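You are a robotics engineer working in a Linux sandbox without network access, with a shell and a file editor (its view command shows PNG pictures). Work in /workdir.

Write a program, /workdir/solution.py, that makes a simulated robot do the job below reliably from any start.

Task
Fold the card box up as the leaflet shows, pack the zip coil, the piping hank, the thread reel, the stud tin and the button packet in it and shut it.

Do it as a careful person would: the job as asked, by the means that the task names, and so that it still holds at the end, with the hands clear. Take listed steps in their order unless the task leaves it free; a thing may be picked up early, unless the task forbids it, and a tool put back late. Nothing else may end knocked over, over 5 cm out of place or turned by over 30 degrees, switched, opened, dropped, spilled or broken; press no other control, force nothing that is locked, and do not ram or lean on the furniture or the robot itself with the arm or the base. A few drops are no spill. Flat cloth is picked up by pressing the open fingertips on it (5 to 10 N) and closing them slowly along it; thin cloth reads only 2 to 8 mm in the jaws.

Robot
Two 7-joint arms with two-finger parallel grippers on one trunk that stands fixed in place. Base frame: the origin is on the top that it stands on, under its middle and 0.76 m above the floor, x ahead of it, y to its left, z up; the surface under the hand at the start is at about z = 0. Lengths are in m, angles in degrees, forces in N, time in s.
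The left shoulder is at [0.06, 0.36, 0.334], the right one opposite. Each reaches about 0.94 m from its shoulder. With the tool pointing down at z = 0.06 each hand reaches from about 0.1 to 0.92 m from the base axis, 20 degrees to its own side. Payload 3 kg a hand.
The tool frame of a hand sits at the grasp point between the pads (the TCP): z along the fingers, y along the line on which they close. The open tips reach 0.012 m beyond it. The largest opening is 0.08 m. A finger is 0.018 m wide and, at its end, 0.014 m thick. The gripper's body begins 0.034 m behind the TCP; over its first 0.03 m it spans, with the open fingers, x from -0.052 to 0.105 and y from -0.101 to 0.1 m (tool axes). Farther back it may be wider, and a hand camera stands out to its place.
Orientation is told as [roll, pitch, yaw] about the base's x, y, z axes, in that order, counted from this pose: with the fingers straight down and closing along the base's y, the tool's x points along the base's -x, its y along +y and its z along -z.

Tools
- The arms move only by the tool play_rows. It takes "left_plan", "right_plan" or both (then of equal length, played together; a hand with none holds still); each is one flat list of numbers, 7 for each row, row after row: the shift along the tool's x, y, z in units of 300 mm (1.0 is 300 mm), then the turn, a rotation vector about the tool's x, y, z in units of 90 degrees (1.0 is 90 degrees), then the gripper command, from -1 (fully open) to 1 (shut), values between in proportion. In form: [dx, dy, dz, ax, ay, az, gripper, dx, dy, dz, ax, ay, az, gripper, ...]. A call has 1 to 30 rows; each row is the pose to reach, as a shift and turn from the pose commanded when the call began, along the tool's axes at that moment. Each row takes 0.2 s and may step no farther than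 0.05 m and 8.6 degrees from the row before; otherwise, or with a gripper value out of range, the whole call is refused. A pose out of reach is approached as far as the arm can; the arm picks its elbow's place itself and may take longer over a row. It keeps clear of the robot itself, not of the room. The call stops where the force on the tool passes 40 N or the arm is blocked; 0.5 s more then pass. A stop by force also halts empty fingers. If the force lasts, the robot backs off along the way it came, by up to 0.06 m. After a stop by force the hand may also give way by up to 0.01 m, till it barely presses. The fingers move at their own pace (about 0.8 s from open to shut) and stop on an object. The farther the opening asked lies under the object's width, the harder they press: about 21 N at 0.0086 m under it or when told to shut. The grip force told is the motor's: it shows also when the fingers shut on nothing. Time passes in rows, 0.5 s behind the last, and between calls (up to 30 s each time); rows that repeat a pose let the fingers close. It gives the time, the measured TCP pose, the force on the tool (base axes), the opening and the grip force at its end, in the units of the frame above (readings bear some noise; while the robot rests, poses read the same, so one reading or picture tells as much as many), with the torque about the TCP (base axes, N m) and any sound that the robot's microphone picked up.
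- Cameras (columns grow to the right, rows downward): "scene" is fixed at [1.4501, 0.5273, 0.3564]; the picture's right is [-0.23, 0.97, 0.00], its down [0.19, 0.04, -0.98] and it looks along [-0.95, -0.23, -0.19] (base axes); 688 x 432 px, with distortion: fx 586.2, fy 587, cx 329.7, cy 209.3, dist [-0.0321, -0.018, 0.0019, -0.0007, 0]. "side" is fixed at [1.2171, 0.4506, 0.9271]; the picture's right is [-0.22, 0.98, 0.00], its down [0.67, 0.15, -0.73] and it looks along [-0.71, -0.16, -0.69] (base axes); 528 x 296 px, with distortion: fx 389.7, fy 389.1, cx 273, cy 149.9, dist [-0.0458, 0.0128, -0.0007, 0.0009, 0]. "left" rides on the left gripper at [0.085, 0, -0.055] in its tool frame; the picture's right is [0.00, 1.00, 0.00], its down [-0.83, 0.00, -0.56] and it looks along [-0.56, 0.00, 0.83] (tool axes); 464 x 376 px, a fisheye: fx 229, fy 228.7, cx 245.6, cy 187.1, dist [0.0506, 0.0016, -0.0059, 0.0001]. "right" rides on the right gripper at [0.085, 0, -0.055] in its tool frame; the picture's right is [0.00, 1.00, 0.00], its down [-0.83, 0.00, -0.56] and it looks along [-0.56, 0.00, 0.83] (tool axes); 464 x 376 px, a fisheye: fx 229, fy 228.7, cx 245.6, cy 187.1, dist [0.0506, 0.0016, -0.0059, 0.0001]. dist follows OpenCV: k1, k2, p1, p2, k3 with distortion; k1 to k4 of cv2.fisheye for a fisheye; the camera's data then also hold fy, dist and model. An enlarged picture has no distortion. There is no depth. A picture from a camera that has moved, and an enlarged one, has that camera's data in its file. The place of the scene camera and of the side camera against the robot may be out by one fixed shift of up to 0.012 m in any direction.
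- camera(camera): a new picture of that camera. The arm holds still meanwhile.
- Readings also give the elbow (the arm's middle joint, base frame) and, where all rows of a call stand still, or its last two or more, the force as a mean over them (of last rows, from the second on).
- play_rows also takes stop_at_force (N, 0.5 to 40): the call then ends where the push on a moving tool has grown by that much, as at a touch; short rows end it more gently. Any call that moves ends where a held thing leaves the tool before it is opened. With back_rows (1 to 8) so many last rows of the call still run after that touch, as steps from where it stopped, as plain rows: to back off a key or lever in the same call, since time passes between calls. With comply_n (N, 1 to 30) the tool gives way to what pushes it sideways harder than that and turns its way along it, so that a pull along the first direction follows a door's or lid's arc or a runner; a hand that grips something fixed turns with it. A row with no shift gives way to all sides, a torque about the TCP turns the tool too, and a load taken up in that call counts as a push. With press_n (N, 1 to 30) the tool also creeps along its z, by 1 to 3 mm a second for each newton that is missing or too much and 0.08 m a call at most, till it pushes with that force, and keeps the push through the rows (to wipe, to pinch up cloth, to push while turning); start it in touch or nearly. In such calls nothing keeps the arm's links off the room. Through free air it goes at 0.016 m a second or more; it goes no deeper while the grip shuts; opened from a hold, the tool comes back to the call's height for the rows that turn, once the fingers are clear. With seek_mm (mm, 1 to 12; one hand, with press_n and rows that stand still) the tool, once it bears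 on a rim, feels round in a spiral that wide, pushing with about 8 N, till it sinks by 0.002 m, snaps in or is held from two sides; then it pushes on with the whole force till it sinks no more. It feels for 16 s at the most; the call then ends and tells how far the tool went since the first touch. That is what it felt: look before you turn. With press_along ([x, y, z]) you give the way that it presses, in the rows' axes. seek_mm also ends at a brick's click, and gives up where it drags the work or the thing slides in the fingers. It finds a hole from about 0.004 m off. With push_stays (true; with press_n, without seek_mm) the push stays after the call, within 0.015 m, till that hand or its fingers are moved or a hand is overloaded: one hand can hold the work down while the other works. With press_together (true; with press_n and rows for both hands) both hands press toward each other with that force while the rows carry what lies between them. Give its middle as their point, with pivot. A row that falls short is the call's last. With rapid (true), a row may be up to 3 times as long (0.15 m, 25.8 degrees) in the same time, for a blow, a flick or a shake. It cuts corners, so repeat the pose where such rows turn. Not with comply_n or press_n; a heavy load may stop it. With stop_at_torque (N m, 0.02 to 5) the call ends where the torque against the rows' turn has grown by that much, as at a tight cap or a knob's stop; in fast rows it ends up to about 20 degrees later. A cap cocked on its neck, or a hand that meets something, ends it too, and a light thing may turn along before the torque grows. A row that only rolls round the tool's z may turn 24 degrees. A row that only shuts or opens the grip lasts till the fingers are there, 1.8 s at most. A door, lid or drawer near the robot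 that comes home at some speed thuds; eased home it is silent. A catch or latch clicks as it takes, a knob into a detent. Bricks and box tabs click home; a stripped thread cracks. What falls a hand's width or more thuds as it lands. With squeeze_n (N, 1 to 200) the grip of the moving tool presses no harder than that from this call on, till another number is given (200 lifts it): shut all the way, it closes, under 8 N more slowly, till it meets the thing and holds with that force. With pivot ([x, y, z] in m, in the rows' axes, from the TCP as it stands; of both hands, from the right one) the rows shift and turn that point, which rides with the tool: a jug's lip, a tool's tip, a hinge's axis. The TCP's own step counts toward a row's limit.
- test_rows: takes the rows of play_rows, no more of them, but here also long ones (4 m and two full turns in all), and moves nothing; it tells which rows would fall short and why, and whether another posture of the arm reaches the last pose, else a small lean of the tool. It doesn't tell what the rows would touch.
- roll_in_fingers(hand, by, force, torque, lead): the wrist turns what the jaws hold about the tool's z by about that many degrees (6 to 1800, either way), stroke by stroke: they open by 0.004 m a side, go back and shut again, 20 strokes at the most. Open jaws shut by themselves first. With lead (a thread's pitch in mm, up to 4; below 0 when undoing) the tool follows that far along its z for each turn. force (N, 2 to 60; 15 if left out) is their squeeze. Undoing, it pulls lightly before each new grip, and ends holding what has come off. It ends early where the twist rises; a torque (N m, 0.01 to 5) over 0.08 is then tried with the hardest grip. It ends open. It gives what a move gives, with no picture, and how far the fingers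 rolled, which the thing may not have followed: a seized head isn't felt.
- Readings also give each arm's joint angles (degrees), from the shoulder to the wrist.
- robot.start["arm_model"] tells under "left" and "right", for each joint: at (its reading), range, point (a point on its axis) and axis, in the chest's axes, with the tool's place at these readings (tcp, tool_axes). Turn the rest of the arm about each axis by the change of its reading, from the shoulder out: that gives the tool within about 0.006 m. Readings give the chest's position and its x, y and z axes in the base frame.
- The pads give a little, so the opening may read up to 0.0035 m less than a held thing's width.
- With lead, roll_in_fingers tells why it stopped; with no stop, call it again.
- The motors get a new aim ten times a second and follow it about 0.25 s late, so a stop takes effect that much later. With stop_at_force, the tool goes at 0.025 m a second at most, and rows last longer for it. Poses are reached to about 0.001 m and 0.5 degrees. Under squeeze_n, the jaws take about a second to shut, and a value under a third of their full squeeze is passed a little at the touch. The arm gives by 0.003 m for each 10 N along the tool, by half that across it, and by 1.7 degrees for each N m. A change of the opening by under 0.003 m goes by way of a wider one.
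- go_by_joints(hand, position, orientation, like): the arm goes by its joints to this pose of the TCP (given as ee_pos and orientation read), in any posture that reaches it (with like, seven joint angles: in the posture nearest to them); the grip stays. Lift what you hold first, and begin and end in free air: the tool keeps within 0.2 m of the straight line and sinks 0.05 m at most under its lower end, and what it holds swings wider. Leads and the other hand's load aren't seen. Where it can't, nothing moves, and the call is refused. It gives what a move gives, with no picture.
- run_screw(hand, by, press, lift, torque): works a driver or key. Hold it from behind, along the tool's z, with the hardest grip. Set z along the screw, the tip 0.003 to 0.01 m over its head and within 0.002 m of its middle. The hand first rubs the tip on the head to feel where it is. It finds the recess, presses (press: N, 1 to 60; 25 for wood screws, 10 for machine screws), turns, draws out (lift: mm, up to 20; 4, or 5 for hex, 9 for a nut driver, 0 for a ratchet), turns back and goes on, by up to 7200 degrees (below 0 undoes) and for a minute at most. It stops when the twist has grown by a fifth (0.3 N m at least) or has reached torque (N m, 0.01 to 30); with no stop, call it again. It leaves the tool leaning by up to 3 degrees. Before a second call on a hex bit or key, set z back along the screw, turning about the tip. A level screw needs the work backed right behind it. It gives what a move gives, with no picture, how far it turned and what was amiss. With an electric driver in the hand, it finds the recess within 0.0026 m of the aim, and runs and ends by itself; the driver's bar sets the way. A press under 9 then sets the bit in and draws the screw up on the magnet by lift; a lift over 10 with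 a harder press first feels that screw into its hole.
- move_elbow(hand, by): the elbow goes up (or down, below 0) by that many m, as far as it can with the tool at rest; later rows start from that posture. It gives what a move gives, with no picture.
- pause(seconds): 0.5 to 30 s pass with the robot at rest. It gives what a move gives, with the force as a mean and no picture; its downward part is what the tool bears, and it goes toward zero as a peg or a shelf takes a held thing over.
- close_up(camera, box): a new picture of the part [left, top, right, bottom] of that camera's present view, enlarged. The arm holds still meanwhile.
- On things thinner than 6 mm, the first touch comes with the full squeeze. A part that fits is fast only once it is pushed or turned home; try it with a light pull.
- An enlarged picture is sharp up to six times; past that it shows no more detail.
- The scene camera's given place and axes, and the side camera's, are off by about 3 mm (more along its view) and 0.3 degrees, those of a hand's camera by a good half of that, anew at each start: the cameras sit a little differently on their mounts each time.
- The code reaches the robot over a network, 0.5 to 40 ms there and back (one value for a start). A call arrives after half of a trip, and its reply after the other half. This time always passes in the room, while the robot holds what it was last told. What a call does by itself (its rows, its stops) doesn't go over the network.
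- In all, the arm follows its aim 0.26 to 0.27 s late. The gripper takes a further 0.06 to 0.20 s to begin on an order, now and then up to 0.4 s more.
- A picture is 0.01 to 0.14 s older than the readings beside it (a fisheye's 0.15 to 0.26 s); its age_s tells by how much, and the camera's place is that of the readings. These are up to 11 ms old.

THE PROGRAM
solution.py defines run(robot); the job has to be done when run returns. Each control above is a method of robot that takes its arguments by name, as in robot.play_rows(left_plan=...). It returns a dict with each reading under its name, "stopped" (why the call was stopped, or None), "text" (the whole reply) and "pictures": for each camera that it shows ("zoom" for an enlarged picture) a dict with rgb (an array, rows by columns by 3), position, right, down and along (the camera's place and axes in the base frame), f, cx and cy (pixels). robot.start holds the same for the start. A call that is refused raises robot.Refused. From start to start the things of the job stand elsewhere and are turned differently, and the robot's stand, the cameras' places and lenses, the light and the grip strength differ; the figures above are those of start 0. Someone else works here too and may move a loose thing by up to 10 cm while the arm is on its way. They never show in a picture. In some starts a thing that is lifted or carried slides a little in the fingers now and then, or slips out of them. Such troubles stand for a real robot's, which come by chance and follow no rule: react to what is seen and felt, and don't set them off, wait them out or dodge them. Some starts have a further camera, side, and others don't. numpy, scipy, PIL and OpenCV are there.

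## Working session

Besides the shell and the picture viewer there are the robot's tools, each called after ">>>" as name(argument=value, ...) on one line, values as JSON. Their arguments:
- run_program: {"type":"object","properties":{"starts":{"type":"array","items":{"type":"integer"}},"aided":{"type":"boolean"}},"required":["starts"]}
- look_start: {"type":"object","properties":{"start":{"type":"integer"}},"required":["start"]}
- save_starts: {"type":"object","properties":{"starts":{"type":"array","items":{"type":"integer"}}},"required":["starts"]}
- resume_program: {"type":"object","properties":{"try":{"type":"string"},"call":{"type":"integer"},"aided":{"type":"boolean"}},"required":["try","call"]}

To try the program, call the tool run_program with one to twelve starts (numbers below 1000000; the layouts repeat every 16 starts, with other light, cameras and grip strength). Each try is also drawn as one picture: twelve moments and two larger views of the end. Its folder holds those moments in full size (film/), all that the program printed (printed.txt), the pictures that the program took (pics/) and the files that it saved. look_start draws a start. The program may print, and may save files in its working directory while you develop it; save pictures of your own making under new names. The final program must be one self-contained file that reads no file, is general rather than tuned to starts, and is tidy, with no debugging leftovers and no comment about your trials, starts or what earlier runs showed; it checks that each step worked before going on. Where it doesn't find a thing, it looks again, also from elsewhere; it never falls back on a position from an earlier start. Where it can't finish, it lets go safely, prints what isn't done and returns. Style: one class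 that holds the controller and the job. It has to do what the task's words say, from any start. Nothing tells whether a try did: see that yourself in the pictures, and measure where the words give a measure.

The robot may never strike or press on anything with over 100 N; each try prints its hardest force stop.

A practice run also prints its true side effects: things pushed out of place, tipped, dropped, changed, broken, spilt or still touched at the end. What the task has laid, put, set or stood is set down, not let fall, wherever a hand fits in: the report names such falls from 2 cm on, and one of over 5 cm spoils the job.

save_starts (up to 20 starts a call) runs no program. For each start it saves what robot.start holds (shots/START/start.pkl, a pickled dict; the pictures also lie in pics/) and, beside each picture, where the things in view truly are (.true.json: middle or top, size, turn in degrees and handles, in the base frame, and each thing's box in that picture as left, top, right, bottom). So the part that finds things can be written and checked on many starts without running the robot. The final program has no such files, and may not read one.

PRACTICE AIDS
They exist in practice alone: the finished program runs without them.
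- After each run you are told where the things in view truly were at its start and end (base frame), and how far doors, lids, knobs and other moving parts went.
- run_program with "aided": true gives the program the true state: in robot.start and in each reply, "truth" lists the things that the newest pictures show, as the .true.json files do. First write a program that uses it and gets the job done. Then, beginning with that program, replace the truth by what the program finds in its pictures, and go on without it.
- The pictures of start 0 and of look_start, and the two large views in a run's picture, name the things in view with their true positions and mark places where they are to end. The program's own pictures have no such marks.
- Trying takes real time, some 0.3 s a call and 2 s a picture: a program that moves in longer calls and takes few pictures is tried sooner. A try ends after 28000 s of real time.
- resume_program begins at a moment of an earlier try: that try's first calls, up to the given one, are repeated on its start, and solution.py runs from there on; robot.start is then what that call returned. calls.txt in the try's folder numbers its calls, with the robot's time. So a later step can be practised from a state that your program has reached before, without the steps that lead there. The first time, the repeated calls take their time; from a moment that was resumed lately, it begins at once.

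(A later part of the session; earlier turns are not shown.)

```bash
cd /workdir && cat src/6_job.py; cat aid.py e_main.py e_tail.py src/9_run.py
```

```text
    # ----------------------------------------------------------------------------------------------------- folding

    def stop_at(self, point, rotation):
        return dict(zip(("point", "rotation"), self.on_table(point, rotation)))

    def hold_down(self, plan, newtons):
        """Sets the hand that holds the card, and so begins a fold."""
        hand, (spot, facing) = OTHER[plan["hand"]], plan["hold"]["poses"][1]
        point, rotation = self.on_table(spot, facing)
        self.busy += [hand, plan["hand"]]
        if plan["hold"].get("pinch"):
            self.move(hand, dict(point=above(point), rotation=rotation, opening=0.03), point + Z * 0.003, step=0.02, squeeze_n=200)
            self.take(hand)
        else:
            inside = self.on_table(spot * [1, 0.76, 1])[0]
            self.move(hand, dict(point=above(point), rotation=rotation, opening=0), inside + Z * 0.04, inside + Z * 0.01,
                      dict(point=point + Z * 0.005, step=0.01), dict(point=point + Z * 0.002, step=0.004),
                      dict(point=point - Z * newtons / 8000, step=0.0012), squeeze_n=200)
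        if not self.push(hand, -Z, newtons, 0.0008):
            raise InterruptedError("nothing under the hand that holds")

    def poke(self, hand, point, rotation, out, newtons):
        """Sets the fingers against a flap's edge with a force; gives how far the aim then lies from `point`."""
        start = point + out * 0.005
        self.move(hand, dict(point=np.r_[start[:2], self.aim[hand][0][2]], rotation=rotation, opening=0), start + Z * 0.008,
                  dict(point=point + out * 0.004, step=0.003), squeeze_n=200)
        self.move(hand, self.aim[hand][0] + Z * (point - self.pose(hand)[0])[2] - out * 0.005, step=0.0008)
        self.push(hand, -out, newtons, 0.0005, ease=newtons < 5)
        return self.aim[hand][0] - point

    def flap_stops(self, plan, name, angles):
        return [self.stop_at(*flap_pose(self.angles, name, plan["work"]["style"], angle)) for angle in angles]

    def crack_flap(self, plan, name):
        """Lifts a flat flap by friction on its edge, far enough for it to keep a gap that a finger can get under."""
        hand, out = plan["hand"], place_frame(self.place)[0] @ crease(name, self.angles)[2]
        newtons, top, bow = (14, 28, 0.007) if name == "front wall" else (12.5, 31, 0.002)
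        stops = self.flap_stops(plan, name, np.linspace(self.angles[name], top, 13))
        offset = self.poke(hand, stops[0]["point"], stops[0]["rotation"], out, newtons)
        self.move(hand, *[stop["point"] + offset - out * bow * k * k for stop, k in zip(stops, np.linspace(0, 1, 13))][1:])
        print('   crack', (self.force(hand) @ out).round(1))
        self.move(hand, self.aim[hand][0] + out * 0.032, step=0.008)
        self.measure([name], [hand, "zoom"])

    def straighten(self, name):
        """Takes a wall and the panels beyond it for one straight flap with the same outer edge."""
        if name in CHAINS:
            bend = 0.52 * self.angles["wall top"] + 0.46 * self.angles["inner wall"]
            self.angles.update(flap_state(self.angles, name, self.angles[name] + bend))

    def lift_lid(self, ahead):
        """Raises the back wall by lifting the lid by one of its wings."""
        plan = self.stage(lambda: lift_job(self.angles), ahead)
        hand, goal = plan["hand"], OVERFOLD["back wall"]
        self.hold_down(plan, 22)
        angles = np.r_[np.linspace(self.angles["back wall"], goal, 29), np.linspace(goal, 28, 12)]
        stops = [self.stop_at(*lift_pose(self.angles, plan["work"]["wing"], plan["work"]["style"], angle)) for angle in angles]
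        self.move(hand, dict(stops[0], point=above(stops[0]["point"]), opening=0.04), stops[0], step=0.025, squeeze_n=200)
        if self.take(hand, squeeze=12) > 0.001:
            self.move(hand, *stops[1:29])
            self.angles.update(SPRUNG["back wall"])
            self.peak(plan)
            self.move(hand, *stops[29:])

    def fold_flap(self, name, ahead):
        """Breaks a flat flap's crease with a small lift, then gets behind its edge and folds it over."""
        goal = OVERFOLD[name]
        plan = self.stage(lambda: flap_job(self.angles, name), ahead)
        hand, out = plan["hand"], place_frame(self.place)[0] @ crease(name, self.angles)[2]
        self.hold_down(plan, 27)
        for _ in range(4):
            self.straighten(name)
            if edge_height(name, self.angles[name]) > 0.002:
                break
            self.crack_flap(plan, name)
        else:
            return
        start = self.angles[name]
        angles = np.r_[np.arange(start, 64, 3.5), np.arange(max(64, start), goal, 6), goal]
        stops = self.flap_stops(plan, name, angles)
        offset = self.poke(hand, stops[0]["point"], stops[0]["rotation"], out, (5 if name in CHAINS else 6) * (start < 25))
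        for stop, a in zip(stops, angles):
            stop["point"] += offset * np.interp(a, [64, 90], [1, 0]) - out * np.interp(a - start, [0, 20, 35, 60], [0, 0.0015, 0.0015, 0])
        self.move(hand, *[stop for stop, a in zip(stops[1:], angles[1:]) if a < 134], step=0.012)
        self.angles.update(SPRUNG[name])
        if goal > 134:
            self.move(hand, *[stop for stop, a in zip(stops, angles) if a >= 134], step=0.001 if name in SIDES else 0.0015)
        height = self.pose(hand)[0][2]
        back = [stop for stop, a in zip(stops, angles) if a > 55 and (a < 134 or stop["point"][2] > height)][::-2]
        self.move(hand, *back, back[-1]["point"] + out * (0.3 * reach_of(name) if name in CHAINS else 0.008), step=0.01)

    def fold_ear(self, name, ahead):
        """Pinches an ear, turns it well past its place and back."""
        plan = self.stage(lambda: ear_job(self.angles, name), ahead)
        hand, style, goal = plan["hand"], plan["work"]["style"], OVERFOLD[name]
        self.hold_down(plan, 12)
        if name in EARS[:2] or self.angles[name] < 55:
            angles = np.r_[np.linspace((self.angles[name], 85), (goal, 85), 22), np.linspace((goal, 85), (84, 87), 10), [(82, 92)]]
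            stops = [self.stop_at(*ear_pose(self.angles, name, style, *pair)) for pair in angles]
            self.move(hand, dict(stops[0], point=above(stops[0]["point"]), opening=0.06), stops[0], step=0.025, squeeze_n=200)
            if self.take(hand) < 0.001:
                return
            self.move(hand, *stops[1:23])
            self.angles.update(SPRUNG[name])
            self.move(hand, *stops[23:])
            self.release(hand)
        if name in EARS[2:]:
            self.crimp_ear(hand, name, style)

    def crimp_ear(self, hand, name, style):
        """Squeezes a back ear flat against its side. An ear that stayed over the back wall would keep that from rising."""
        behind, ahead, shut = (self.stop_at(*crimp_pose(name, style, *spot)) for spot in ((-0.045, 0.015), (0.031, 0.015), (0.034, 0)))
        self.move(hand, above(self.aim[hand][0], 0.085), dict(behind, point=above(behind["point"], 0.085), opening=0.05),
                  dict(behind, step=0.025), dict(ahead, step=0.008), squeeze_n=200)
        self.move(hand, dict(point=(ahead["point"] + shut["point"]) / 2, opening=0.03, step=0.004), dict(shut, opening=0.012, step=0.004))
        print('   crimp', self.take(hand, 4, 12))
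        del self.gripping[hand]
        self.move(hand, dict(opening=0.03), dict(ahead, opening=0.05, step=0.006), dict(behind, step=0.012), squeeze_n=200)

    def upright_side(self, name):
        """Pinches a side so that it stands upright. While it leans outwards its ear sticks up and blocks the inner wall."""
        plan = self.plan_alone([option([self.on_table(*g["pose"])], g["merit"], grip=g)
                                for g in grip_options(self.angles) if g["panel"] == name], 0.04)
        if plan and self.take_postures(plan["postures"]) and self.confirm_place():
            self.drag(plan["hand"], plan["work"]["grip"], [])
            self.let_go()
            self.measure(SIDES)

    def roll_front(self, ahead):
        """Rolls the inner wall over the ears, squeezes the double wall and presses its tabs into their slots."""
        self.stage(lambda: roll_job(self.angles), ahead, arms=False)
        for side in SIDES:
            self.upright_side(side)
        plan = self.stage(lambda: roll_job(self.angles))
        hand, style = plan["hand"], (plan["work"]["poses"][0][1], plan["work"]["along"])
        self.hold_down(plan, 22)
        first, *path = [dict(self.stop_at(*jaw_pose(*style, x, z, width)), opening=width / 1000, step=0.012 if x > 90 else 0.004)
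                        for x, z, width in roll_path(self.angles)]
        self.move(hand, dict(first, point=above(first["point"]), step=0.04), dict(first, step=0.025), squeeze_n=200)
        if self.angles["wall top"] + self.angles["inner wall"] < 60:
            self.angles.update({"front wall": 45, "wall top": 30, "inner wall": 8})
            self.move(hand, *path[:-5])
            print('   top', self.pose(hand)[0][2], self.force(hand))
            self.peak(plan)
            self.rolls += 1
            if self.pose(hand)[0][2] > 0.0721 + 0.0005 * self.rolls:
                return self.move(hand, *path[-7:1:-1], step=0.012)
            path = path[-5:]
        self.angles.update({"front wall": 50, "wall top": 50, "inner wall": 40})
        self.move(hand, *path, dict(self.stop_at(*squeeze_pose(*style, 41, 22)), opening=0.041, step=0.002))
        self.gripping[hand] = 0.08
        if self.squeeze_front(hand, style):
            self.heard = ""
            self.grip(hand, 0, 3, squeeze_n=12)
            self.move(hand, *[self.stop_at(*jaw_pose(*style, 83.5, z, 0)) for z in (22, 9)], step=0.001)
            for newtons in (27, 35):
                if "click" not in self.heard or newtons < 30:
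                    self.push(hand, -Z, newtons, 0.001)
            self.peak(plan)
            if "click" in self.heard:
                self.angles.update(SPRUNG["inner wall"])
                self.gripping[hand], self.locked = 0.03, True

    def squeeze_front(self, hand, style):
        """Rocks the jaws on the double wall till the tabs have scraped across the floor; tells whether they have."""
        gap = 31.0
        for _ in range(5):
            for tilt, lead in ((22, 3), (22, 6), (22, 6), (15, 1), (7, 1), (0, 1)):
                c, s = np.cos(np.radians(tilt)), np.sin(np.radians(tilt))
                width = (gap + 17.5 * s) / c
                stop = self.stop_at(*squeeze_pose(*style, width - lead * (gap > 12), tilt))
                self.move(hand, dict(stop, opening=max(width - 10, 0) / 1000, step=0.002), {}, squeeze_n=24)
                gap = 1000 * self.readings[f"{hand}_grip_width"] * c - 17.5 * s
                print('%.0f' % gap, end=' ')
            if gap < 10.5:
                return gap > 5
        return False

    # ---------------------------------------------------------------------------------------- packing and shutting

    def pick_options(self, name, place):
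        """Ways to take a thing whose fingers keep clear of the other things, and whose hand keeps clear of the box."""
        (centre, yaw), options = self.goods[name], []
        point, blocks = np.r_[centre, 0.004 + GRIP_HEIGHT], dict(enumerate(self.card_blocks(place, [self.angles])))
        for start in (yaw, yaw + 180) if GOODS[name][1] else range(0, 360, 15):
            rotation = turn(Z, start) @ DOWN
            fingers = point + finger_points(GOODS[name][0] + 0.02) @ rotation.T
            room = min([norm(fingers[:, :2] - c).min() - np.hypot(GOODS[n][0], GOODS[n][1] or 0) / 2
                        for n, (c, _) in self.goods.items() if n != name] + [0.01])
            if (hand_room(np.linspace(point, above(point), 3), rotation, 0.08, blocks) > [0.004, 0.011, 0.011]).all():
                options.append(option([(point, rotation)], room))
        return options

    def plan_pick(self, name, place):
        tray, self.tray = self.tray, (*self.tray[:3], self.tray[3] * [1, 1, 0])
        plan, self.tray = self.plan_alone(self.pick_options(name, place), 0.08, ("left",), place), tray
        return plan

    def carry_job(self, name):
        return dict(pack_job(self.angles, name, [n for n in GOODS if n not in self.goods]), needs=functools.partial(self.plan_pick, name))

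    def pack(self, name):
        hand, width, packed = "left", GOODS[name][0], [n for n in GOODS if n not in self.goods]
        self.stage(lambda: self.carry_job(name), [functools.partial(self.carry_job, n) for n in self.goods if n != name], False)
        plan = self.plan_pick(name, self.place)
        if plan is None or not self.take_postures(plan["postures"]):
            return
        stops = [self.stop_at(*pose) for pose in plan["work"]["poses"]]
        if not self.confirm_thing(name):
            return
        self.busy.append(hand)
        self.move(hand, dict(stops[0], opening=width + 0.02), dict(stops[1], step=0.02), squeeze_n=200)
        print('   grip', self.take(hand, squeeze=20), self.force(hand))
        self.move(hand, stops[0], step=0.025)
        plan = self.plan_job(pack_job(self.angles, name, packed), self.place)
        if plan is None or not self.take_postures(plan["postures"]):
            return
        stops = [self.stop_at(*pose) for pose in plan["work"]["poses"]]
        self.look('carry ' + name, ('left',))
        print('   tilt', plan["work"]["merit"] / -0.0008, 'carried', self.readings[f"{hand}_grip_width"], self.force(hand))
        self.move(hand, stops[0], stops[1]["point"] + Z * 0.02, step=0.02)
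        with contextlib.suppress(InterruptedError):
            self.move(hand, stops[1]["point"] - Z * 0.001, step=0.003, stop_at_force=4)
        print('   set', self.readings[f"{hand}_grip_width"], self.force(hand))
        del self.goods[name]

    def pack_all(self):
        """Packs the middle of the box first, then what lies nearest to the left arm, whose hand leans over the rest."""
        while self.goods:
            name = min(self.goods, key=lambda n: (n != "thread reel") * norm(self.on_table(np.r_[GOODS[n][3], 0])[0] - FOOT["left"]))
            self.insist(f"pack the {name}", lambda: self.pack(name), [], lambda: name not in self.goods)

    def shut_lid(self):
        """One hand raises the lid and lowers it; the other braces the box and then pushes the tuck in."""
        plan = self.stage(lambda: shut_job(self.angles))
        hand, helper = plan["hand"], OTHER[plan["hand"]]
        self.busy += [hand, helper]

        def go(who, spots, step, **options):
            style = plan["work" if who == hand else "hold"]["style"]
            self.move(who, *[self.stop_at(*shut_pose(style, *spot)) for spot in spots], step=step, **options)

        for who in (helper, hand):
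            self.move(who, dict(opening=0.08), squeeze_n=200)
        go(helper, BRACING[:1], 0.025)
        go(helper, BRACING[1:], 0.004)
        go(hand, RAISING[:1], 0.025)
        go(hand, RAISING[1:12], 0.008)
        self.peak(plan)
        go(hand, RAISING[12:20], 0.012)
        self.peak(plan)
        self.angles.update({"back wall": 37, "lid": 20})
        go(hand, RAISING[20:], 0.003)
        self.peak(plan)
        go(helper, [(TUCKING[0][0], *BRACING[0][1:]), TUCKING[0]], 0.015)
        go(hand, LOWERING, 0.004)
        for _ in range(3):
            self.peak(plan)
            go(helper, TUCKING[1:], 0.005)
            self.peak(plan)
            go(hand, [hook_spot(lid) for lid in range(67, 77, 2)] + [hook_spot(76)], 0.002)
            self.peak(plan)
            print('   tuck', self.force(hand), self.force(helper))
            go(helper, [(TUCKING[0][0], *TUCKING[-1][1:])], 0.01)
            with contextlib.suppress(InterruptedError):
                go(hand, [hook_spot(lid, -91) for lid in range(78, 91, 2)], 0.002, stop_at_force=14)
            self.push(hand, -Z, 10, 0.001)
            self.peak(plan)
            proud = self.pose(hand)[0][2] - shut_pose(plan["work"]["style"], *hook_spot(90, -91))[0][2]
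            print('   rest', proud, self.heard[-40:])
            if proud < 0.004:
                self.angles.update({"back wall": 90, "lid": 90})
                self.move(hand, self.aim[hand][0] + self.aim[hand][1] @ Z * -0.02, step=0.003)
                return self.peak(plan)
            go(hand, [hook_spot(lid) for lid in (76, 70, 65)], 0.004)
            go(helper, TUCKING[:1], 0.015)

    # ----------------------------------------------------------------------------------------------------- the job

    def insist(self, task, work, panels, done, tries=4):
        """Works at a step, lets go and looks, until the step is seen to be done."""
        for _ in range(tries):
            if done():
                return
            print(task)
            with contextlib.suppress(InterruptedError):
                work()
            self.let_go()
            self.measure(panels)
        if not done():
            raise RuntimeError(f"it didn't manage to {task}")

    def fold(self, name, following=None):
        """Folds a panel; the place for it is chosen with an eye to the fold that follows."""
        ahead = [lambda: fold_job({**self.angles, **SPRUNG[name]}, following) if following else shut_job({**self.angles, **SPRUNG[name]})]
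        special = {"inner wall": self.roll_front, "back wall": self.lift_lid}
        work = special.get(name) or functools.partial(self.fold_ear if name in EARS else self.fold_flap, name)
        self.insist(f"fold the {name}", lambda: work(ahead), list(SPRUNG[name]),
                    lambda: self.locked if name == "inner wall" else self.angles[name] > LEAST[name])

import json, time, pickle
np.set_printoptions(suppress=True)
def project(pic,P):
    d=np.asarray(P,float)-pic['position']
    x,y,z=d@pic['right'],d@pic['down'],d@pic['along']
    k=pic.get('dist')
    if pic.get('model')=='fisheye':
        r=np.hypot(x,y)+1e-12; t=np.arctan2(r,z); t2=t*t
        s=t*(1+t2*(k[0]+t2*(k[1]+t2*(k[2]+t2*k[3]))))/r; a,b=x*s,y*s
    else:
        z=np.maximum(z,1e-6); a,b=x/z,y/z
        if k is not None:
            r2=np.minimum(a*a+b*b,2); g=1+r2*(k[0]+r2*(k[1]+r2*k[4]))
            a,b=a*g+2*k[2]*a*b+k[3]*(r2+2*a*a),b*g+k[2]*(r2+2*b*b)+2*k[3]*a*b
    return np.stack([pic['f']*a+pic['cx'],pic.get('fy',pic['f'])*b+pic['cy']],-1)
NAMES = {n: 'card box ' + n.replace('wing', 'lid wing').replace('tuck', 'lid flap') for n in PANELS}
EDGES = [(.301,-.117,.448),(.406,-.085,.49),(.289,-.112,.45),(.35,-.107,.44),(.391,-.145,.44),(.313,-.113,.437),(.313,-.133,.5),(.324,-.156,.442),(.374,-.169,.44),(.377,-.113,.44),(.398,-.11,.435),(.277,.01,.525),(.407,-.137,.43),(.381,-.038,.485),(.328,-.099,.447),(.344,-.152,.45)]
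class Aided(BoxPacker):
    def __init__(s, robot):
        s.T = {}; s.fresh = {}; s.looks = []; s.log = []; s.t0 = time.process_time(); super().__init__(robot); s.note(robot.start); s.scene = robot.start['pictures'].get('scene'); s.table_edge = .43; s.set_tray((.68, .25), 0); s.set_leaf((.35, -.1), -170)
    def note(s, r):
        s.log.append({k: v for k, v in r.items() if k.startswith(('left_', 'right_')) or k == 'time'})
        tr = r.get('truth')
        for t in (tr['things'] if isinstance(tr, dict) else tr or []): s.T[t['name']] = t; s.fresh[t['name']] = t
        for l in r.get('text', '').split('\n'):
            if 'out of reach' in l or 'heard' in l and l != 'heard: click': print('!!', l[:170])
        if r.get('stopped'): print('STOP', r['stopped'][:75])
    def call(s, control, **k):
        try: r = super().call(control, **k)
        except s.robot.Refused as e: print('REF', end=' '); s.log.append(dict(refused=k, now={h: s.readings[h+'_joint angles'] for h in HANDS}, text=str(e))); raise
        s.note(r); s.log[-1]['call'] = control; s.log[-1]['like'] = k.get('like'); return r
    def set_tray(s, c, yaw): s.tray = (turn(Z, yaw), np.array([*c[:2], 0.]), np.array([-.08, -.135, -.05]), np.array([.08, .135, .033 if getattr(s, 'goods', 1) else .013]))
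    def set_leaf(s, c, yaw):
        a = np.radians(yaw); e = np.array([np.cos(a), np.sin(a), 0]); n = np.array([np.sin(a), -np.cos(a), 0]); up = Z*np.cos(.52)-n*np.sin(.52); o = np.array([*c[:2], 0])+n*.0965
        s.leaflet = (np.stack([e, up, np.cross(e, up)], 1), o, np.array([-.21, 0, -.004]), np.array([.21, .305, .004]))
        s.leaflet_foot = (np.stack([e, -n, Z], 1), o, np.array([-.21, 0, -1]), np.array([.21, .19, 1]))
    def truth(s):
        b = s.T['card box']; yaw = b['yaw']-90; ref = 0 if s.place is None else s.place[2]
        A = {n: s.fresh[m]['now'] for n in PANELS for m in (NAMES[n],) if m in s.fresh and 'now' in s.fresh[m]}
        if 'back wall' not in A and 'pivot' in s.fresh.get('card box lid', {}):
            d = turn(Z, yaw).T @ (np.array(s.fresh['card box lid']['pivot']) - [*b['centre'][:2], 0]); A['back wall'] = np.degrees(np.arctan2(d[2]-.0015, -.0865-d[0]))
        return np.array([*b['centre'][:2], (yaw-ref+180) % 360-180+ref]), A
    def update(s, names=()):
        if 'leaflet' in s.T: s.set_leaf(s.T['leaflet']['centre'], s.T['leaflet']['yaw']); s.table_edge = min(EDGES, key=lambda e: np.hypot(*(np.array(e[:2])-s.T['leaflet']['centre'][:2])))[2]
        if 'notions tray' in s.T: s.set_tray(s.T['notions tray']['centre'], s.T['notions tray']['yaw'])
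        elif 'piping hank' in s.T: t = s.T['piping hank']; s.set_tray(t['centre']+turn(Z, t['yaw'])@[.036, 0, 0], t['yaw'])
        s.place, A = s.truth(); s.angles.update({n: a for n, a in A.items() if n in names or abs(a) > 6 or abs(s.angles[n]) > 6})
    def find_goods(s): s.goods = {n: (np.array(s.T[n]['centre'][:2]), s.T[n]['yaw']+(90 if (s.T[n]['size'][0]-GOODS[n][0])**2 < (s.T[n]['size'][1]-GOODS[n][0])**2 else 0)) for n in GOODS}
    def look(s, tag, cams=('zoom', 'left', 'right')):
        s.fresh = {}; pics = {}
        if s.place is None: cams = ('scene', 'left', 'right')
        for c in cams:
            if c == 'zoom':
                px = project(s.scene, s.on_table(np.zeros(3))[0] + card_rim(s.angles) @ place_frame(s.place)[0].T); h, w = s.scene['rgb'].shape[:2]
                box = np.r_[np.maximum(px.min(0) - 20, 0), np.minimum(px.max(0) + 20, [w, h])].round().astype(int).tolist()
                r = s.call('close_up', camera='scene', box=box)
            elif c == 'tray':
                px = project(s.scene, s.tray[1] + np.array([(x, y, z) for x in (-.11, .11) for y in (-.16, .16) for z in (0, .04)]) @ s.tray[0].T); h, w = s.scene['rgb'].shape[:2]
                r = s.call('close_up', camera='scene', box=np.r_[np.maximum(px.min(0) - 10, 0), np.minimum(px.max(0) + 10, [w, h])].round().astype(int).tolist())
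            else: r = s.call('camera', camera=c)
            pics.update({k: dict(v, rgb=cv2.imencode('.png', v['rgb'])[1].tobytes()) for k, v in r.get('pictures', {}).items()})
        s.looks.append(dict(tag=tag, pics=pics, truth=s.fresh, place=s.place, angles=dict(s.angles), readings={k: v for k, v in s.readings.items() if k.startswith(('left_', 'right_', 'time'))}))
        if pics: pickle.dump(s.looks[-1], open('look%03d.pkl' % len(s.looks), 'wb'))
    def state(s, A=None): return ' '.join('%s:%.0f' % (''.join(w[0] for w in n.split()).upper() if ' ' in n else n, a) for n, a in (A or s.angles).items() if abs(a) > 1)
    def locate_box(s): s.look('locate'); s.update(); print('   at', s.place.round(3))
    def confirm_place(s):
        s.look('confirm'); old = s.place; s.update()
        if place_span(old, s.place) > .006: print('   MOVED', old, s.place); return False
        return True
    def confirm_thing(s, name):
        s.look('pick ' + name, ('left', 'tray')); old = dict(s.goods); s.find_goods(); s.goods = {n: s.goods[n] for n in old}
        if norm(old[name][0] - s.goods[name][0]) > .004: print('   THING MOVED', old[name], s.goods[name]); return False
        return True
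    def measure(s, names, hands=None): s.look('measure ' + ','.join(names), hands or ('zoom', 'left', 'right')); s.update(names); print('   t=%.0f cpu=%.0f' % (s.readings['time'], time.process_time()-s.t0), s.state(), s.place.round(3))
    def peak(s, plan):
        h = plan['hand']; s.look('peak', (h, 'zoom')); F = place_frame(s.place)[0].T
        print('   peak F', (F@s.force(h)).round(1), 'H', (F@s.force(OTHER[h])).round(1), 'w', s.readings[h+'_grip_width'], s.state(s.truth()[1]), s.truth()[0].round(3))
    def stage(s, *a, **k):
        p = super().stage(*a, **k); ori = lambda R: Rotation.from_matrix(R@DOWN).as_euler('xyz', degrees=True).round()
        print('  %s works, clear %.3f' % (p['hand'], p['clear']), ori(p['work']['poses'][1][1]), *(('hold', p['hold']['poses'][1][0].round(3), ori(p['hold']['poses'][1][1])) if p['hold'] else ())); return p
    def slide_box(s, way): print('  slide', way[0].round(3), '->', way[-1].round(3), 'room %.3f' % s.room_for_box(way, card_rim(s.angles)).min(), 'cpu=%.0f' % (time.process_time()-s.t0)); super().slide_box(way)
def run(robot):
    b = Aided(robot)
    try: b.locate_box(); print(b.state()); job(b)
    finally: json.dump(b.log, open('log.json', 'w'), default=list)
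def run(robot):
    import traceback, sys
    with open('out.txt', 'w') as f, contextlib.redirect_stdout(sys.stdout if type(robot).__name__ == 'Fake' else f):
        b = Aided(robot); end = 'ok'
        try: b.update(); b.locate_box(); job(b)
        except Exception as e: traceback.print_exc(file=sys.stdout); end = repr(e)
        finally: json.dump(b.log, open('log.json', 'w'), default=list)
    print(end[:100])
def job(b):
    b.look('tray', ('tray',)); b.update(); b.find_goods(); names = list(OVERFOLD)
    for h, yaws in (('left', (-30, 0, 30)), ('left', range(90, 271, 30)), ('right', range(0, 360, 30))):
        print('hover', b.hover((h,), b.on_table(-0.05 * X)[0], 0.27, yaws)); b.look('survey ' + h, (h, 'zoom'))
    print('hover', b.hover(('left',), b.tray[1], 0.22)); b.look('survey tray', ('left', 'scene'))
    for n, m in zip(names, names[1:] + [None]): b.fold(n, m)
    b.look('tray', ('tray',)); b.find_goods()
    b.pack_all()
    h = b.hover(HANDS, b.place, 0.2); b.look('packed', (h or 'left', 'zoom'))
    try: b.insist('shut', b.shut_lid, ['lid', 'back wall'], lambda: b.angles['lid'] > 84 and b.fresh.get('card box lid', {}).get('now', 0) > 84, 1)
    finally: h = b.hover(HANDS, b.place, 0.25); b.call('pause', seconds=10); b.measure(list(PANELS))
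def run(robot):
    import traceback, sys
    b = Aided(robot); b.update(); b.find_goods(); P = json.load(open('w/places_bw.json')); b.place = np.array(P.get(sys.argv[1], [.3, .3, 90.]))
    for n in OVERFOLD:
        if n != 'back wall': b.angles.update(SPRUNG[n])
    b.locked = True
    b.take_postures({h: PARKED[h][0] for h in HANDS})
    b.fold('back wall'); b.pack_all()
    b.insist('shut', b.shut_lid, ['lid', 'back wall'], lambda: b.angles['lid'] > 84, 2)
def run(robot):
    BoxPacker(robot).run()
```

```bash
cd /workdir && sed -n 196,212p src/4_motion.py; cat runs/072_start24/out.txt | cut -c1-170 | tail -75
```

```text
            joints, index, clear, path = joints[good], index[good], clear[good], path[good]
        if not len(index):
            return None
        start = path[:, 0]
        merit = (options["merit"][index] - 0.004 * start[:, 2] ** 2 - 0.002 * np.abs(start[:, 4]) - 0.008 * (np.abs(start[:, 1]) < 0.1)
                 - 0.001 * np.abs(start - self.joints(hand)).sum(1) + self.random.normal(0, 0.0005, len(index)))
        for posture in (q for name, q in self.shunned if name == hand):
            merit -= 0.02 * (np.abs(start - posture).max(1) < 0.3)
        return clear, merit, index, path

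    def plan_hand(self, hand, work, hold, place, job):
        """The best postures for `hand` to do the work while the other one holds, or keeps away if `hold` is None."""
        other, states = OTHER[hand], job["states"]
        blocks = self.card_blocks(place, states, 0.075)
        found = self.postures(hand, work, place, [] if job.get("moves with the lid") else blocks)
        if found is None:
            return None
   t=560 cpu=53 FW:90 WT:82 IW:97 tuck:58 LS:90 LFE:90 LBE:94 RS:91 RFE:90 RBE:94 [ 0.36  0.43 78.  ]
fold the left wing
  slide [ 0.36  0.43 78.  ] -> [ 0.33   0.325 84.   ] room 0.013 cpu=70
   at [ 0.348  0.389 80.   ]
   at [ 0.342  0.367 82.   ]
   at [ 0.33   0.324 84.   ]
  left works, clear 0.016 [-8.  0. 90.] hold [-0.263  0.064  0.021] [ 17.  34. 100.]
   crack 6.8
   t=646 cpu=74 FW:90 WT:82 IW:97 tuck:58 LS:90 LW:11 LFE:90 LBE:94 RS:91 RFE:90 RBE:94 [ 0.329  0.326 84.   ]
   t=669 cpu=74 FW:90 WT:82 IW:97 tuck:58 LS:90 LW:93 LFE:90 LBE:94 RS:91 RFE:90 RBE:94 [ 0.329  0.326 84.   ]
fold the right wing
  right works, clear 0.010 [ -8.   0. -90.] hold [-0.234 -0.064  0.018] [14.  0. 90.]
   crack 8.2
   t=698 cpu=76 FW:90 WT:82 IW:97 tuck:58 LS:90 LW:93 LFE:90 LBE:94 RS:91 RW:10 RFE:90 RBE:94 [ 0.33   0.325 85.   ]
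   t=720 cpu=76 FW:90 WT:82 IW:97 tuck:58 LS:90 LW:93 LFE:90 LBE:94 RS:91 RW:93 RFE:90 RBE:94 [ 0.33   0.325 85.   ]
fold the back wall
  slide [ 0.33   0.325 85.   ] -> [ 0.315  0.325 96.   ] room 0.029 cpu=81
   at [ 0.315  0.324 96.   ]
  right works, clear 0.018 [0. 5. 0.] hold [-0.005 -0.102  0.043] [  0. -30. 180.]
   peak F [-2.  -3.6  1.2] H [-1.2  1.1 23.5] w 0.0028 WT:82 IW:97 BW:68 lid:8 tuck:58 LS:90 LW:92 LFE:90 LBE:94 [ 0.315  0.325 96.   ]
   t=784 cpu=83 FW:90 WT:82 IW:97 BW:22 tuck:58 LS:90 LW:90 LFE:90 LBE:94 RS:91 RW:93 RFE:90 RBE:94 [ 0.316  0.324 96.   ]
pack the thread reel
  slide [ 0.316  0.324 96.   ] -> [0.375 0.145 6.   ] room 0.017 cpu=85
   at [0.375 0.145 6.   ]
  left works, clear 0.018 [0. 0. 0.]
   grip 0.0375 [-0.2 -0.5 -0.1]
   tilt 0.0 carried 0.0375 [-1.   0.6 -0.9]
STOP stopped in row 7 (left hand): the force on the tool changed by as much as w
   set 0.0375 [-0.2  0.8  0.7]
   t=835 cpu=87 FW:90 WT:82 IW:97 BW:21 tuck:58 LS:90 LW:90 LFE:90 LBE:94 RS:91 RW:93 RFE:90 RBE:94 [0.375 0.145 6.   ]
pack the button packet
  left works, clear 0.018 [10.  0.  0.]
   grip 0.0539 [ 0.  -0.4  0.1]
   tilt 10.0 carried 0.0539 [-0.8  0.1  0.1]
STOP stopped in row 8 (left hand): the force on the tool changed by as much as w
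   set 0.0539 [ 0.5  0.1 -0.2]
   t=853 cpu=87 FW:90 WT:82 IW:97 BW:21 tuck:58 LS:90 LW:90 LFE:90 LBE:94 RS:91 RW:93 RFE:90 RBE:94 [0.375 0.145 6.   ]
pack the piping hank
  left works, clear 0.018 [  0.   0. 180.]
   grip 0.0515 [ 0.6  0.1 -0.6]
   tilt 0.0 carried 0.0515 [0.2 0.6 0.1]
   set 0.0515 [ 0.6  0.5 -0.5]
   t=870 cpu=87 FW:90 WT:82 IW:97 BW:21 tuck:58 LS:90 LW:90 LFE:90 LBE:94 RS:91 RW:93 RFE:90 RBE:94 [0.375 0.144 6.   ]
pack the stud tin
  left works, clear 0.018 [  0.   0. 180.]
   grip 0.0479 [-0.3 -0.4 -0.3]
   tilt 0.0 carried 0.0479 [-0.2 -0.3 -0.8]
STOP stopped in row 7 (left hand): the force on the tool changed by as much as w
   set 0.0479 [0.6 0.4 0.5]
   t=885 cpu=88 FW:90 WT:82 IW:97 BW:21 tuck:58 LS:90 LW:90 LFE:90 LBE:94 RS:91 RW:93 RFE:90 RBE:94 [0.375 0.144 6.   ]
pack the zip coil
  left works, clear 0.018 [  0.   0. 180.]
   grip 0.0491 [ 0.   0.3 -0.4]
   tilt 0.0 carried 0.0491 [ 0.6  0.1 -0.4]
   set 0.0491 [ 0.9  0.4 -0.5]
   t=901 cpu=89 FW:90 WT:82 IW:97 BW:21 tuck:58 LS:90 LW:90 LFE:90 LBE:94 RS:91 RW:93 RFE:90 RBE:94 [0.375 0.144 6.   ]
shut
  slide [0.375 0.144 6.   ] -> [  0.345   0.31  -96.   ] room 0.010 cpu=92
   at [  0.344   0.3   -96.   ]
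  left works, clear 0.018 [ 0.  0. 90.] hold [0.152 0.    0.026] [ 0.  0. 90.]
   peak F [-4.   1.7  2.5] H [2.6 0.6 0.6] w 0.0792 FW:90 WT:82 IW:97 lid:61 tuck:76 LW:90 LFE:90 RW:93 RFE:90 [  0.344   0.299 -96.   ]
   peak F [-0.3  0.5  0.6] H [-0.2  0.4  0. ] w 0.0794 FW:90 WT:82 IW:97 BW:48 lid:67 LFE:90 LBE:94 RFE:90 RBE:94 [  0.344   0.301 -96.   ]
STOP stopped in row 20 (left hand): the force on the tool passed its limit at 40
   t=957 cpu=93 FW:90 WT:82 IW:97 BW:44 lid:53 tuck:58 LS:90 LW:90 LFE:90 LBE:94 RS:91 RW:93 RFE:90 RBE:94 [  0.341   0.25  -95.   ]
   t=974 cpu=93 FW:90 WT:82 IW:97 BW:44 lid:53 tuck:58 LS:90 LW:90 LFE:90 LBE:95 RS:91 RW:93 RFE:90 RBE:95 [  0.341   0.25  -95.   ]
Traceback (most recent call last):
  File "solution.py", line 1551, in run
    try: b.update(); b.locate_box(); job(b)
                                     ~~~^^^
  File "solution.py", line 1564, in job
    try: b.insist('shut', b.shut_lid, ['lid', 'back wall'], lambda: b.angles['lid'] > 84 and b.fresh.get('card box lid', {}).get('now', 0) > 84, 1)
         ~~~~~~~~^^^^^^^^^^^^^^^^^^^^^^^^^^^^^^^^^^^^^^^^^^^^^^^^^^^^^^^^^^^^^^^^^^^^^^^^^^^^^^^^^^^^^^^^^^^^^^^^^^^^^^^^^^^^^^^^^^^^^^^^^^^^^^^^^^
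  File "solution.py", line 1452, in insist
    raise RuntimeError(f"it didn't manage to {task}")
RuntimeError: it didn't manage to shut
```

```bash
cd /workdir && cat runs/072_start21/out.txt | cut -c1-170 | tail -42; cat runs/072_start26/out.txt | cut -c1-170 | tail -52; cat feas.py; cat lk.py
```

```text
  right works, clear 0.013 [  0.   0. -90.] hold [-0.115  0.06   0.018] [  0.  35. 180.]
   t=450 cpu=42 FW:37 WT:15 IW:1 LS:77 LFE:77 LBE:94 RS:88 RFE:84 RBE:94 [   0.345    0.311 -102.   ]
  right works, clear 0.013 [  0.   0. -90.] hold [-0.115  0.06   0.018] [  0.  35. 180.]
   top 0.0725 [-3.4 -6.1 11.1]
   peak F [ 6.7 -2.1 11.1] H [ 3.8 -3.8 23.1] w 0.0625 FW:92 WT:62 IW:16 LFE:102 RS:85 RFE:107 RBE:94 [   0.346    0.311 -102.   ]
23 16 8 8 8 9 !! heard: click, click
   peak F [10.1 -1.3 24.8] H [ 1.9 -0.3 20.8] w 0.0093 FW:90 WT:81 IW:100 LFE:90 RS:90 RFE:90 RBE:94 [   0.346    0.312 -102.   ]
   t=502 cpu=43 FW:90 WT:82 IW:97 LS:90 LFE:90 LBE:94 RS:90 RFE:90 RBE:94 [   0.346    0.312 -102.   ]
fold the tuck
  slide [   0.346    0.312 -102.   ] -> [ 0.375  0.415 72.   ] room 0.010 cpu=57
  slide [   0.346    0.312 -102.   ] -> [ 0.36  0.43 78.  ] room 0.010 cpu=65
  slide [   0.346    0.312 -102.   ] -> [  0.255   0.415 102.   ] room 0.010 cpu=72
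  slide [   0.346    0.312 -102.   ] -> [ 0.375  0.415 72.   ] room 0.010 cpu=78
  slide [   0.346    0.312 -102.   ] -> [ 0.375  0.415 72.   ] room 0.010 cpu=83
  slide [   0.346    0.312 -102.   ] -> [ 0.375  0.415 72.   ] room 0.010 cpu=88
  slide [   0.346    0.312 -102.   ] -> [ 0.36  0.43 78.  ] room 0.010 cpu=94
  slide [   0.346    0.312 -102.   ] -> [ 0.375  0.415 72.   ] room 0.010 cpu=98
Traceback (most recent call last):
  File "solution.py", line 1551, in run
    try: b.update(); b.locate_box(); job(b)
                                     ~~~^^^
  File "solution.py", line 1560, in job
    for n, m in zip(names, names[1:] + [None]): b.fold(n, m)
                                                ~~~~~~^^^^^^
  File "solution.py", line 1459, in fold
    self.insist(f"fold the {name}", lambda: work(ahead), list(SPRUNG[name]),
    ~~~~~~~~~~~^^^^^^^^^^^^^^^^^^^^^^^^^^^^^^^^^^^^^^^^^^^^^^^^^^^^^^^^^^^^^
  File "solution.py", line 1448, in insist
    work()
    ~~~~^^
  File "solution.py", line 1459, in <lambda>
    self.insist(f"fold the {name}", lambda: work(ahead), list(SPRUNG[name]),
                                            ~~~~^^^^^^^
  File "solution.py", line 1229, in fold_flap
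    plan = self.stage(lambda: flap_job(self.angles, name), ahead)
  File "solution.py", line 1540, in stage
    p = super().stage(*a, **k); ori = lambda R: Rotation.from_matrix(R@DOWN).as_euler('xyz', degrees=True).round()
  File "solution.py", line 1161, in stage
    raise RuntimeError("no place was found at which both hands reach the box")
RuntimeError: no place was found at which both hands reach the box
   at [  0.27    0.356 102.   ]
  left works, clear 0.008 [  -4.  -11. -142.] hold [-0.22   0.07   0.015] [0. 0. 0.]
   crimp 0.0086
!! right hand out of reach, approached as far as the arm can: row 6 (row 6: the arm would meet the other arm; short by 0.033 m and 0.0 degrees)
!! right hand out of reach, approached as far as the arm can: row 2 (row 2: the arm would meet the other arm; short by 0.032 m and 0.0 degrees)
!! right hand out of reach, approached as far as the arm can: row 1 (row 1: the arm would meet the other arm; short by 0.004 m and 0.0 degrees)
!! right hand out of reach, approached as far as the arm can: row 1 (row 1: the arm would meet the other arm; short by 0.004 m and 0.0 degrees)
   t=265 cpu=14 LS:85 LFE:77 LBE:94 RS:91 RFE:77 RBE:-36 [  0.271   0.357 102.   ]
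fold the right back ear
  slide [  0.271   0.357 102.   ] -> [  0.345   0.31  -84.   ] room 0.008 cpu=21
   at [  0.227   0.308 -28.   ]
STOP stopped in row 10 (right hand): the force on the tool passed its limit at 5
   at [  0.239   0.331 -25.   ]
  slide [  0.239   0.331 -25.   ] -> [  0.33   0.31 -78.  ] room -0.003 cpu=26
   at [  0.266   0.344 -26.   ]
  slide [  0.266   0.344 -26.   ] -> [  0.33   0.31 -78.  ] room -0.013 cpu=30
   at [  0.257   0.351 -24.   ]
  slide [  0.257   0.351 -24.   ] -> [  0.33   0.31 -78.  ] room -0.007 cpu=35
   at [  0.266   0.347 -26.   ]
  slide [  0.266   0.347 -26.   ] -> [  0.33   0.31 -78.  ] room -0.013 cpu=40
   at [  0.259   0.352 -25.   ]
  slide [  0.259   0.352 -25.   ] -> [  0.33   0.31 -78.  ] room -0.008 cpu=45
   at [  0.258   0.352 -25.   ]
  slide [  0.258   0.352 -25.   ] -> [  0.33   0.31 -78.  ] room -0.007 cpu=49
   at [  0.263   0.348 -25.   ]
  slide [  0.263   0.348 -25.   ] -> [  0.33   0.31 -78.  ] room -0.011 cpu=55
   at [  0.264   0.344 -26.   ]
Traceback (most recent call last):
  File "solution.py", line 1551, in run
    try: b.update(); b.locate_box(); job(b)
                                     ~~~^^^
  File "solution.py", line 1560, in job
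    for n, m in zip(names, names[1:] + [None]): b.fold(n, m)
                                                ~~~~~~^^^^^^
  File "solution.py", line 1459, in fold
    self.insist(f"fold the {name}", lambda: work(ahead), list(SPRUNG[name]),
    ~~~~~~~~~~~^^^^^^^^^^^^^^^^^^^^^^^^^^^^^^^^^^^^^^^^^^^^^^^^^^^^^^^^^^^^^
  File "solution.py", line 1448, in insist
    work()
    ~~~~^^
  File "solution.py", line 1459, in <lambda>
    self.insist(f"fold the {name}", lambda: work(ahead), list(SPRUNG[name]),
                                            ~~~~^^^^^^^
  File "solution.py", line 1255, in fold_ear
    plan = self.stage(lambda: ear_job(self.angles, name), ahead)
  File "solution.py", line 1540, in stage
    p = super().stage(*a, **k); ori = lambda R: Rotation.from_matrix(R@DOWN).as_euler('xyz', degrees=True).round()
  File "solution.py", line 1161, in stage
    raise RuntimeError("no place was found at which both hands reach the box")
RuntimeError: no place was found at which both hands reach the box
import sys,time,numpy as np
sys.argv=sys.argv[:]; import fake; S=fake.S
from dry import *
np.set_printoptions(suppress=True,precision=3,linewidth=170)
def setup(i,upto=None):
    b=S.Aided(fake.Fake(i)); b.update(); b.find_goods()
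    for n in OVERFOLD:
        if n==upto: break
        b.angles.update(SPRUNG[n])
    return b
def scan(b,job,step=(.03,.03,12),show=12,yaws=(-180,180),lim=400):
    rim=np.unique(np.vstack([card_rim(s) for s in job['states']+[b.angles]]).round(4),axis=0)
    P=np.stack(np.meshgrid(np.arange(.15,.47,step[0]),np.arange(.1,.54,step[1]),np.arange(*yaws,step[2]),indexing='ij'),-1).reshape(-1,3)
    ok=(b.room_for_box(P,rim)>.007)&b.supported(job,P); P=P[ok]
    if len(P)>lim: P=P[np.random.default_rng(0).permutation(len(P))[:lim]]
    R=[]; t=time.time()
    for p in P:
        pl=b.plan_job(job,p)
        if pl: R.append((pl['clear'],p,pl))
    R.sort(key=lambda r:-r[0]); print(len(P),'of',ok.sum(),'places',len(R),'feasible, %.0fs'%(time.time()-t),'yaws',sorted({int(r[1][2]) for r in R}))
    for c,p,pl in R[:show]: print('  %.3f'%c,p,pl['hand'],{k:(v if k!='style' or isinstance(v,dict) else (v[0][0,1],v[1])) for k,v in pl['work'].items() if k not in('poses','merit')})
    return P,R
def why(b,job,P,show=10):
    n=np.zeros((2,3),int); out=[]
    for p in P:
        blocks=b.card_blocks(p,job['states'],.075)
        for k,h in enumerate(HANDS):
            best=[-9,-9,-9]
            for w,hold in job['pairs']:
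                f=b.postures(h,w,p,[] if job.get('moves with the lid') else blocks); g=b.postures(OTHER[h],hold,p,blocks) if hold else None
                if f is not None: best[0]=max(best[0],f[0].max())
                if g is not None: best[1]=max(best[1],g[0].max())
                if f is not None and g is not None:
                    pl=b.plan_hand(h,w,hold,p,job)
                    if pl: best[2]=max(best[2],pl['clear'])
            n[k]+=np.array(best)>0
            if best[0]>0: out.append((best[2],best[1],best[0],h,p))
    print('work/partner/both feasible by hand',n.tolist())
    for o in sorted(out,key=lambda o:(-o[0],-o[1]))[:show]: print('  ',np.array(o[:3]),o[3],o[4])
def places(b,job,yaws,lim=80,step=(.03,.03,12)):
    rim=np.unique(np.vstack([card_rim(s) for s in job['states']+[b.angles]]).round(4),axis=0)
    P=np.stack(np.meshgrid(np.arange(.15,.47,step[0]),np.arange(.1,.54,step[1]),np.arange(*yaws,step[2]),indexing='ij'),-1).reshape(-1,3)
    P=P[(b.room_for_box(P,rim)>.007)&b.supported(job,P)]; print(len(P),'places',sorted(set(P[:,2])))
    return P[np.random.default_rng(0).permutation(len(P))[:lim]]
def emptied(b): b.goods={}; b.set_tray(b.tray[1],np.degrees(np.arctan2(b.tray[0][1,0],b.tray[0][0,0]))); return b
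def trace(b,hand,options,place,states,step=9.):
    blocks=b.card_blocks(place,states,.075); frame,origin=place_frame(np.array(place))
    for o in options['options']:
        pts=np.array([origin+frame@p for p,_ in o['poses']]); R=np.array([frame@r for _,r in o['poses']])
        palm=pts[:,None]+SPHERES[PALM,1:4]@np.swapaxes(R,-1,-2)
        print('palm',b.room_for_spheres(palm,RADII[PALM]),'tips',b.room_for_spheres(tip_spheres(pts,R,options['width']),.012)); print(' wrist',norm(pts-.207*R[...,2]-FOOT[hand]-.333*Z))
        q,_=solve_arm(hand,pts[:1],R[:1],step); low,high=LIMITS[hand]; alive=np.ones(len(q),bool)
        for k in range(len(pts)):
            if not len(q): print('  no posture'); break
            q,miss=follow(hand,q,np.repeat(pts[k:k+1],len(q),0),np.repeat(R[k:k+1],len(q),0))
            slack=np.minimum(q-low,high-q); slack[:,3]=np.minimum(2*slack[:,3],-.6-q[:,3]); sl=.15*(slack.min(1)-.06)
            r0=b.room_for_arm(hand,arm_spheres(hand,q),()); r1=b.room_for_arm(hand,arm_spheres(hand,q),blocks)
            print('  ',k,pts[k],'alive',alive.sum(),'miss',(alive&(miss>.003)).sum(),'limit',(alive&(sl<0)).sum(),np.bincount(slack[alive&(sl<0)].argmin(1),minlength=7),'room',(alive&(r0<0)).sum(),'card',(alive&(r1<0)&(r0>0)).sum())
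            alive&=(miss<.003)&(sl>0)&(r1>0)
            if not alive.any(): break
import sys,pickle,glob,cv2,numpy as np
def load(f):
    L=pickle.load(open(f,'rb'))
    for p in L['pics'].values(): p['rgb']=cv2.imdecode(np.frombuffer(p['rgb'],np.uint8),1)
    return L
def tile(ims,cols,h=380):
    ims=[cv2.resize(i,(int(i.shape[1]*h/i.shape[0]),h),interpolation=cv2.INTER_AREA) for i in ims]; w=max(i.shape[1] for i in ims)
    ims=[np.pad(i,((0,2),(0,w-i.shape[1]+2),(0,0))) for i in ims]; ims+=[ims[0]*0]*(-len(ims)%cols)
    return np.vstack([np.hstack(ims[i:i+cols]) for i in range(0,len(ims),cols)])
if __name__=='__main__':
    run=sys.argv[1]
    if len(sys.argv)==2:
        for f in sorted(glob.glob(f'runs/{run}/look*.pkl')):
            L=pickle.load(open(f,'rb')); print(f[-7:-4],L['tag'][:22],','.join(L['pics']),end=' | ')
    else:
        cols=int(sys.argv[2]); h=int(sys.argv[3]); ims=[]
        for a in sys.argv[4:]:
            n,c=a.split(':'); im=load(f'runs/{run}/look{int(n):03d}.pkl')['pics'][c]['rgb'].copy(); cv2.putText(im,a,(5,20),0,.6,(255,255,0),2); ims.append(im)
        cv2.imwrite('w/m.png',tile(ims,cols,h)[...,::-1])
```

```bash
cd /workdir && sed -n '/def plan_alone/,/def wish/p' src/4_motion.py; python lk.py 072_start24 | tr '|' '\n' | tail -14 | tr '\n' '|'; echo; python lk.py 072_start26 | tr '|' '\n' | tail -24 | tr '\n' '|'; echo; grep -n "go_by\|play_rows" runs/072_start24/calls.txt | tail -5; head -c 600 runs/072_start24/calls.txt
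```

```text
    def plan_alone(self, options, width=0.0, hands=HANDS, place=None):
        """The best way for one hand to follow one of the options, which are given in the base frame."""
        place = self.place if place is None else place
        frame, origin = place_frame(place)
        local = [dict(o, poses=[(frame.T @ (p - origin), frame.T @ r) for p, r in o["poses"]]) for o in options]
        return self.plan_job(dict(pairs=[(bundle(local, width), None)], states=[self.angles], hands=hands), place)

    # ------------------------------------------------------------------------------------------------------ travel

    def room_in_passing(self, hand, joints, blocks, other=None):
        spheres, tool = arm_spheres(hand, joints), joint_frames(hand, joints)[:, 7]
        room = self.room_for_arm(hand, spheres, ())
        if other is not None:
            room = np.minimum(room, sphere_gap(spheres, RADII, arm_spheres(OTHER[hand], other), RADII))
        tips = tip_spheres(tool[:, :3, 3], tool[:, :3, :3], self.opening[hand])
        centres, radii = np.concatenate([spheres[:, WRIST], tips], 1), np.r_[RADII[WRIST], np.full(4, 0.016)]
        room = np.minimum(room, np.minimum(self.room_for_spheres(tips, 0.016), (centres[..., 2] - radii).min(-1) - 0.045))
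        for block in blocks:
            room = np.minimum(room, (block_distance(centres, block) - radii).min(-1) - 0.01)
        return room

    def wish(self, hand, joints, target):
 075 carry stud tin left | 076 measure  zoom,left,right | 077 pick zip coil left,zoom | 078 carry zip coil left | 079 measure  zoom,left,right | 080 packed left,zoom | 081 confirm zoom,left,right | 082 locate zoom,left,right | 083 confirm zoom,left,right | 084 peak left,zoom | 085 peak left,zoom | 086 measure lid,back wall zoom,left,right | 087 measure floor,front wa zoom,left,right | 
 018 measure right front ea zoom,left,right | 019 confirm zoom,left,right | 020 locate zoom,left,right | 021 confirm zoom,left,right | 022 measure left back ear zoom,left,right | 023 confirm zoom,left,right | 024 locate zoom,left,right | 025 confirm zoom,left,right | 026 locate zoom,left,right | 027 confirm zoom,left,right | 028 locate zoom,left,right | 029 confirm zoom,left,right | 030 locate zoom,left,right | 031 confirm zoom,left,right | 032 locate zoom,left,right | 033 confirm zoom,left,right | 034 locate zoom,left,right | 035 confirm zoom,left,right | 036 locate zoom,left,right | 037 confirm zoom,left,right | 038 locate zoom,left,right | 039 confirm zoom,left,right | 040 locate zoom,left,right | 
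621:621 956.3 s play_rows
622:622 957.3 s play_rows
626:626 959.4 s go_by_joints
627:627 962.0 s go_by_joints
628:628 963.9 s go_by_joints
1 0.1 s close_up
2 0.1 s camera
3 0.2 s camera
4 0.2 s close_up
5 3.6 s go_by_joints
6 3.6 s camera
7 3.7 s close_up
8 8.8 s go_by_joints
9 8.8 s camera
10 8.8 s close_up
11 11.9 s go_by_joints
12 15.4 s go_by_joints
13 15.4 s camera
14 15.4 s close_up
15 18.0 s go_by_joints
16 19.9 s go_by_joints
17 19.9 s camera
18 19.9 s camera
19 28.8 s go_by_joints
20 28.8 s close_up
21 28.9 s camera
22 28.9 s camera
23 29.7 s play_rows
24 32.2 s play_rows
25 33.4 s play_rows
26 35.7 s play_rows
27 37.0 s play_rows
28 38.8 s play_rows
29 40.4 s play_rows
30 40.4 s close_up
31 40.4 s camera
32 40.4 s camer
```

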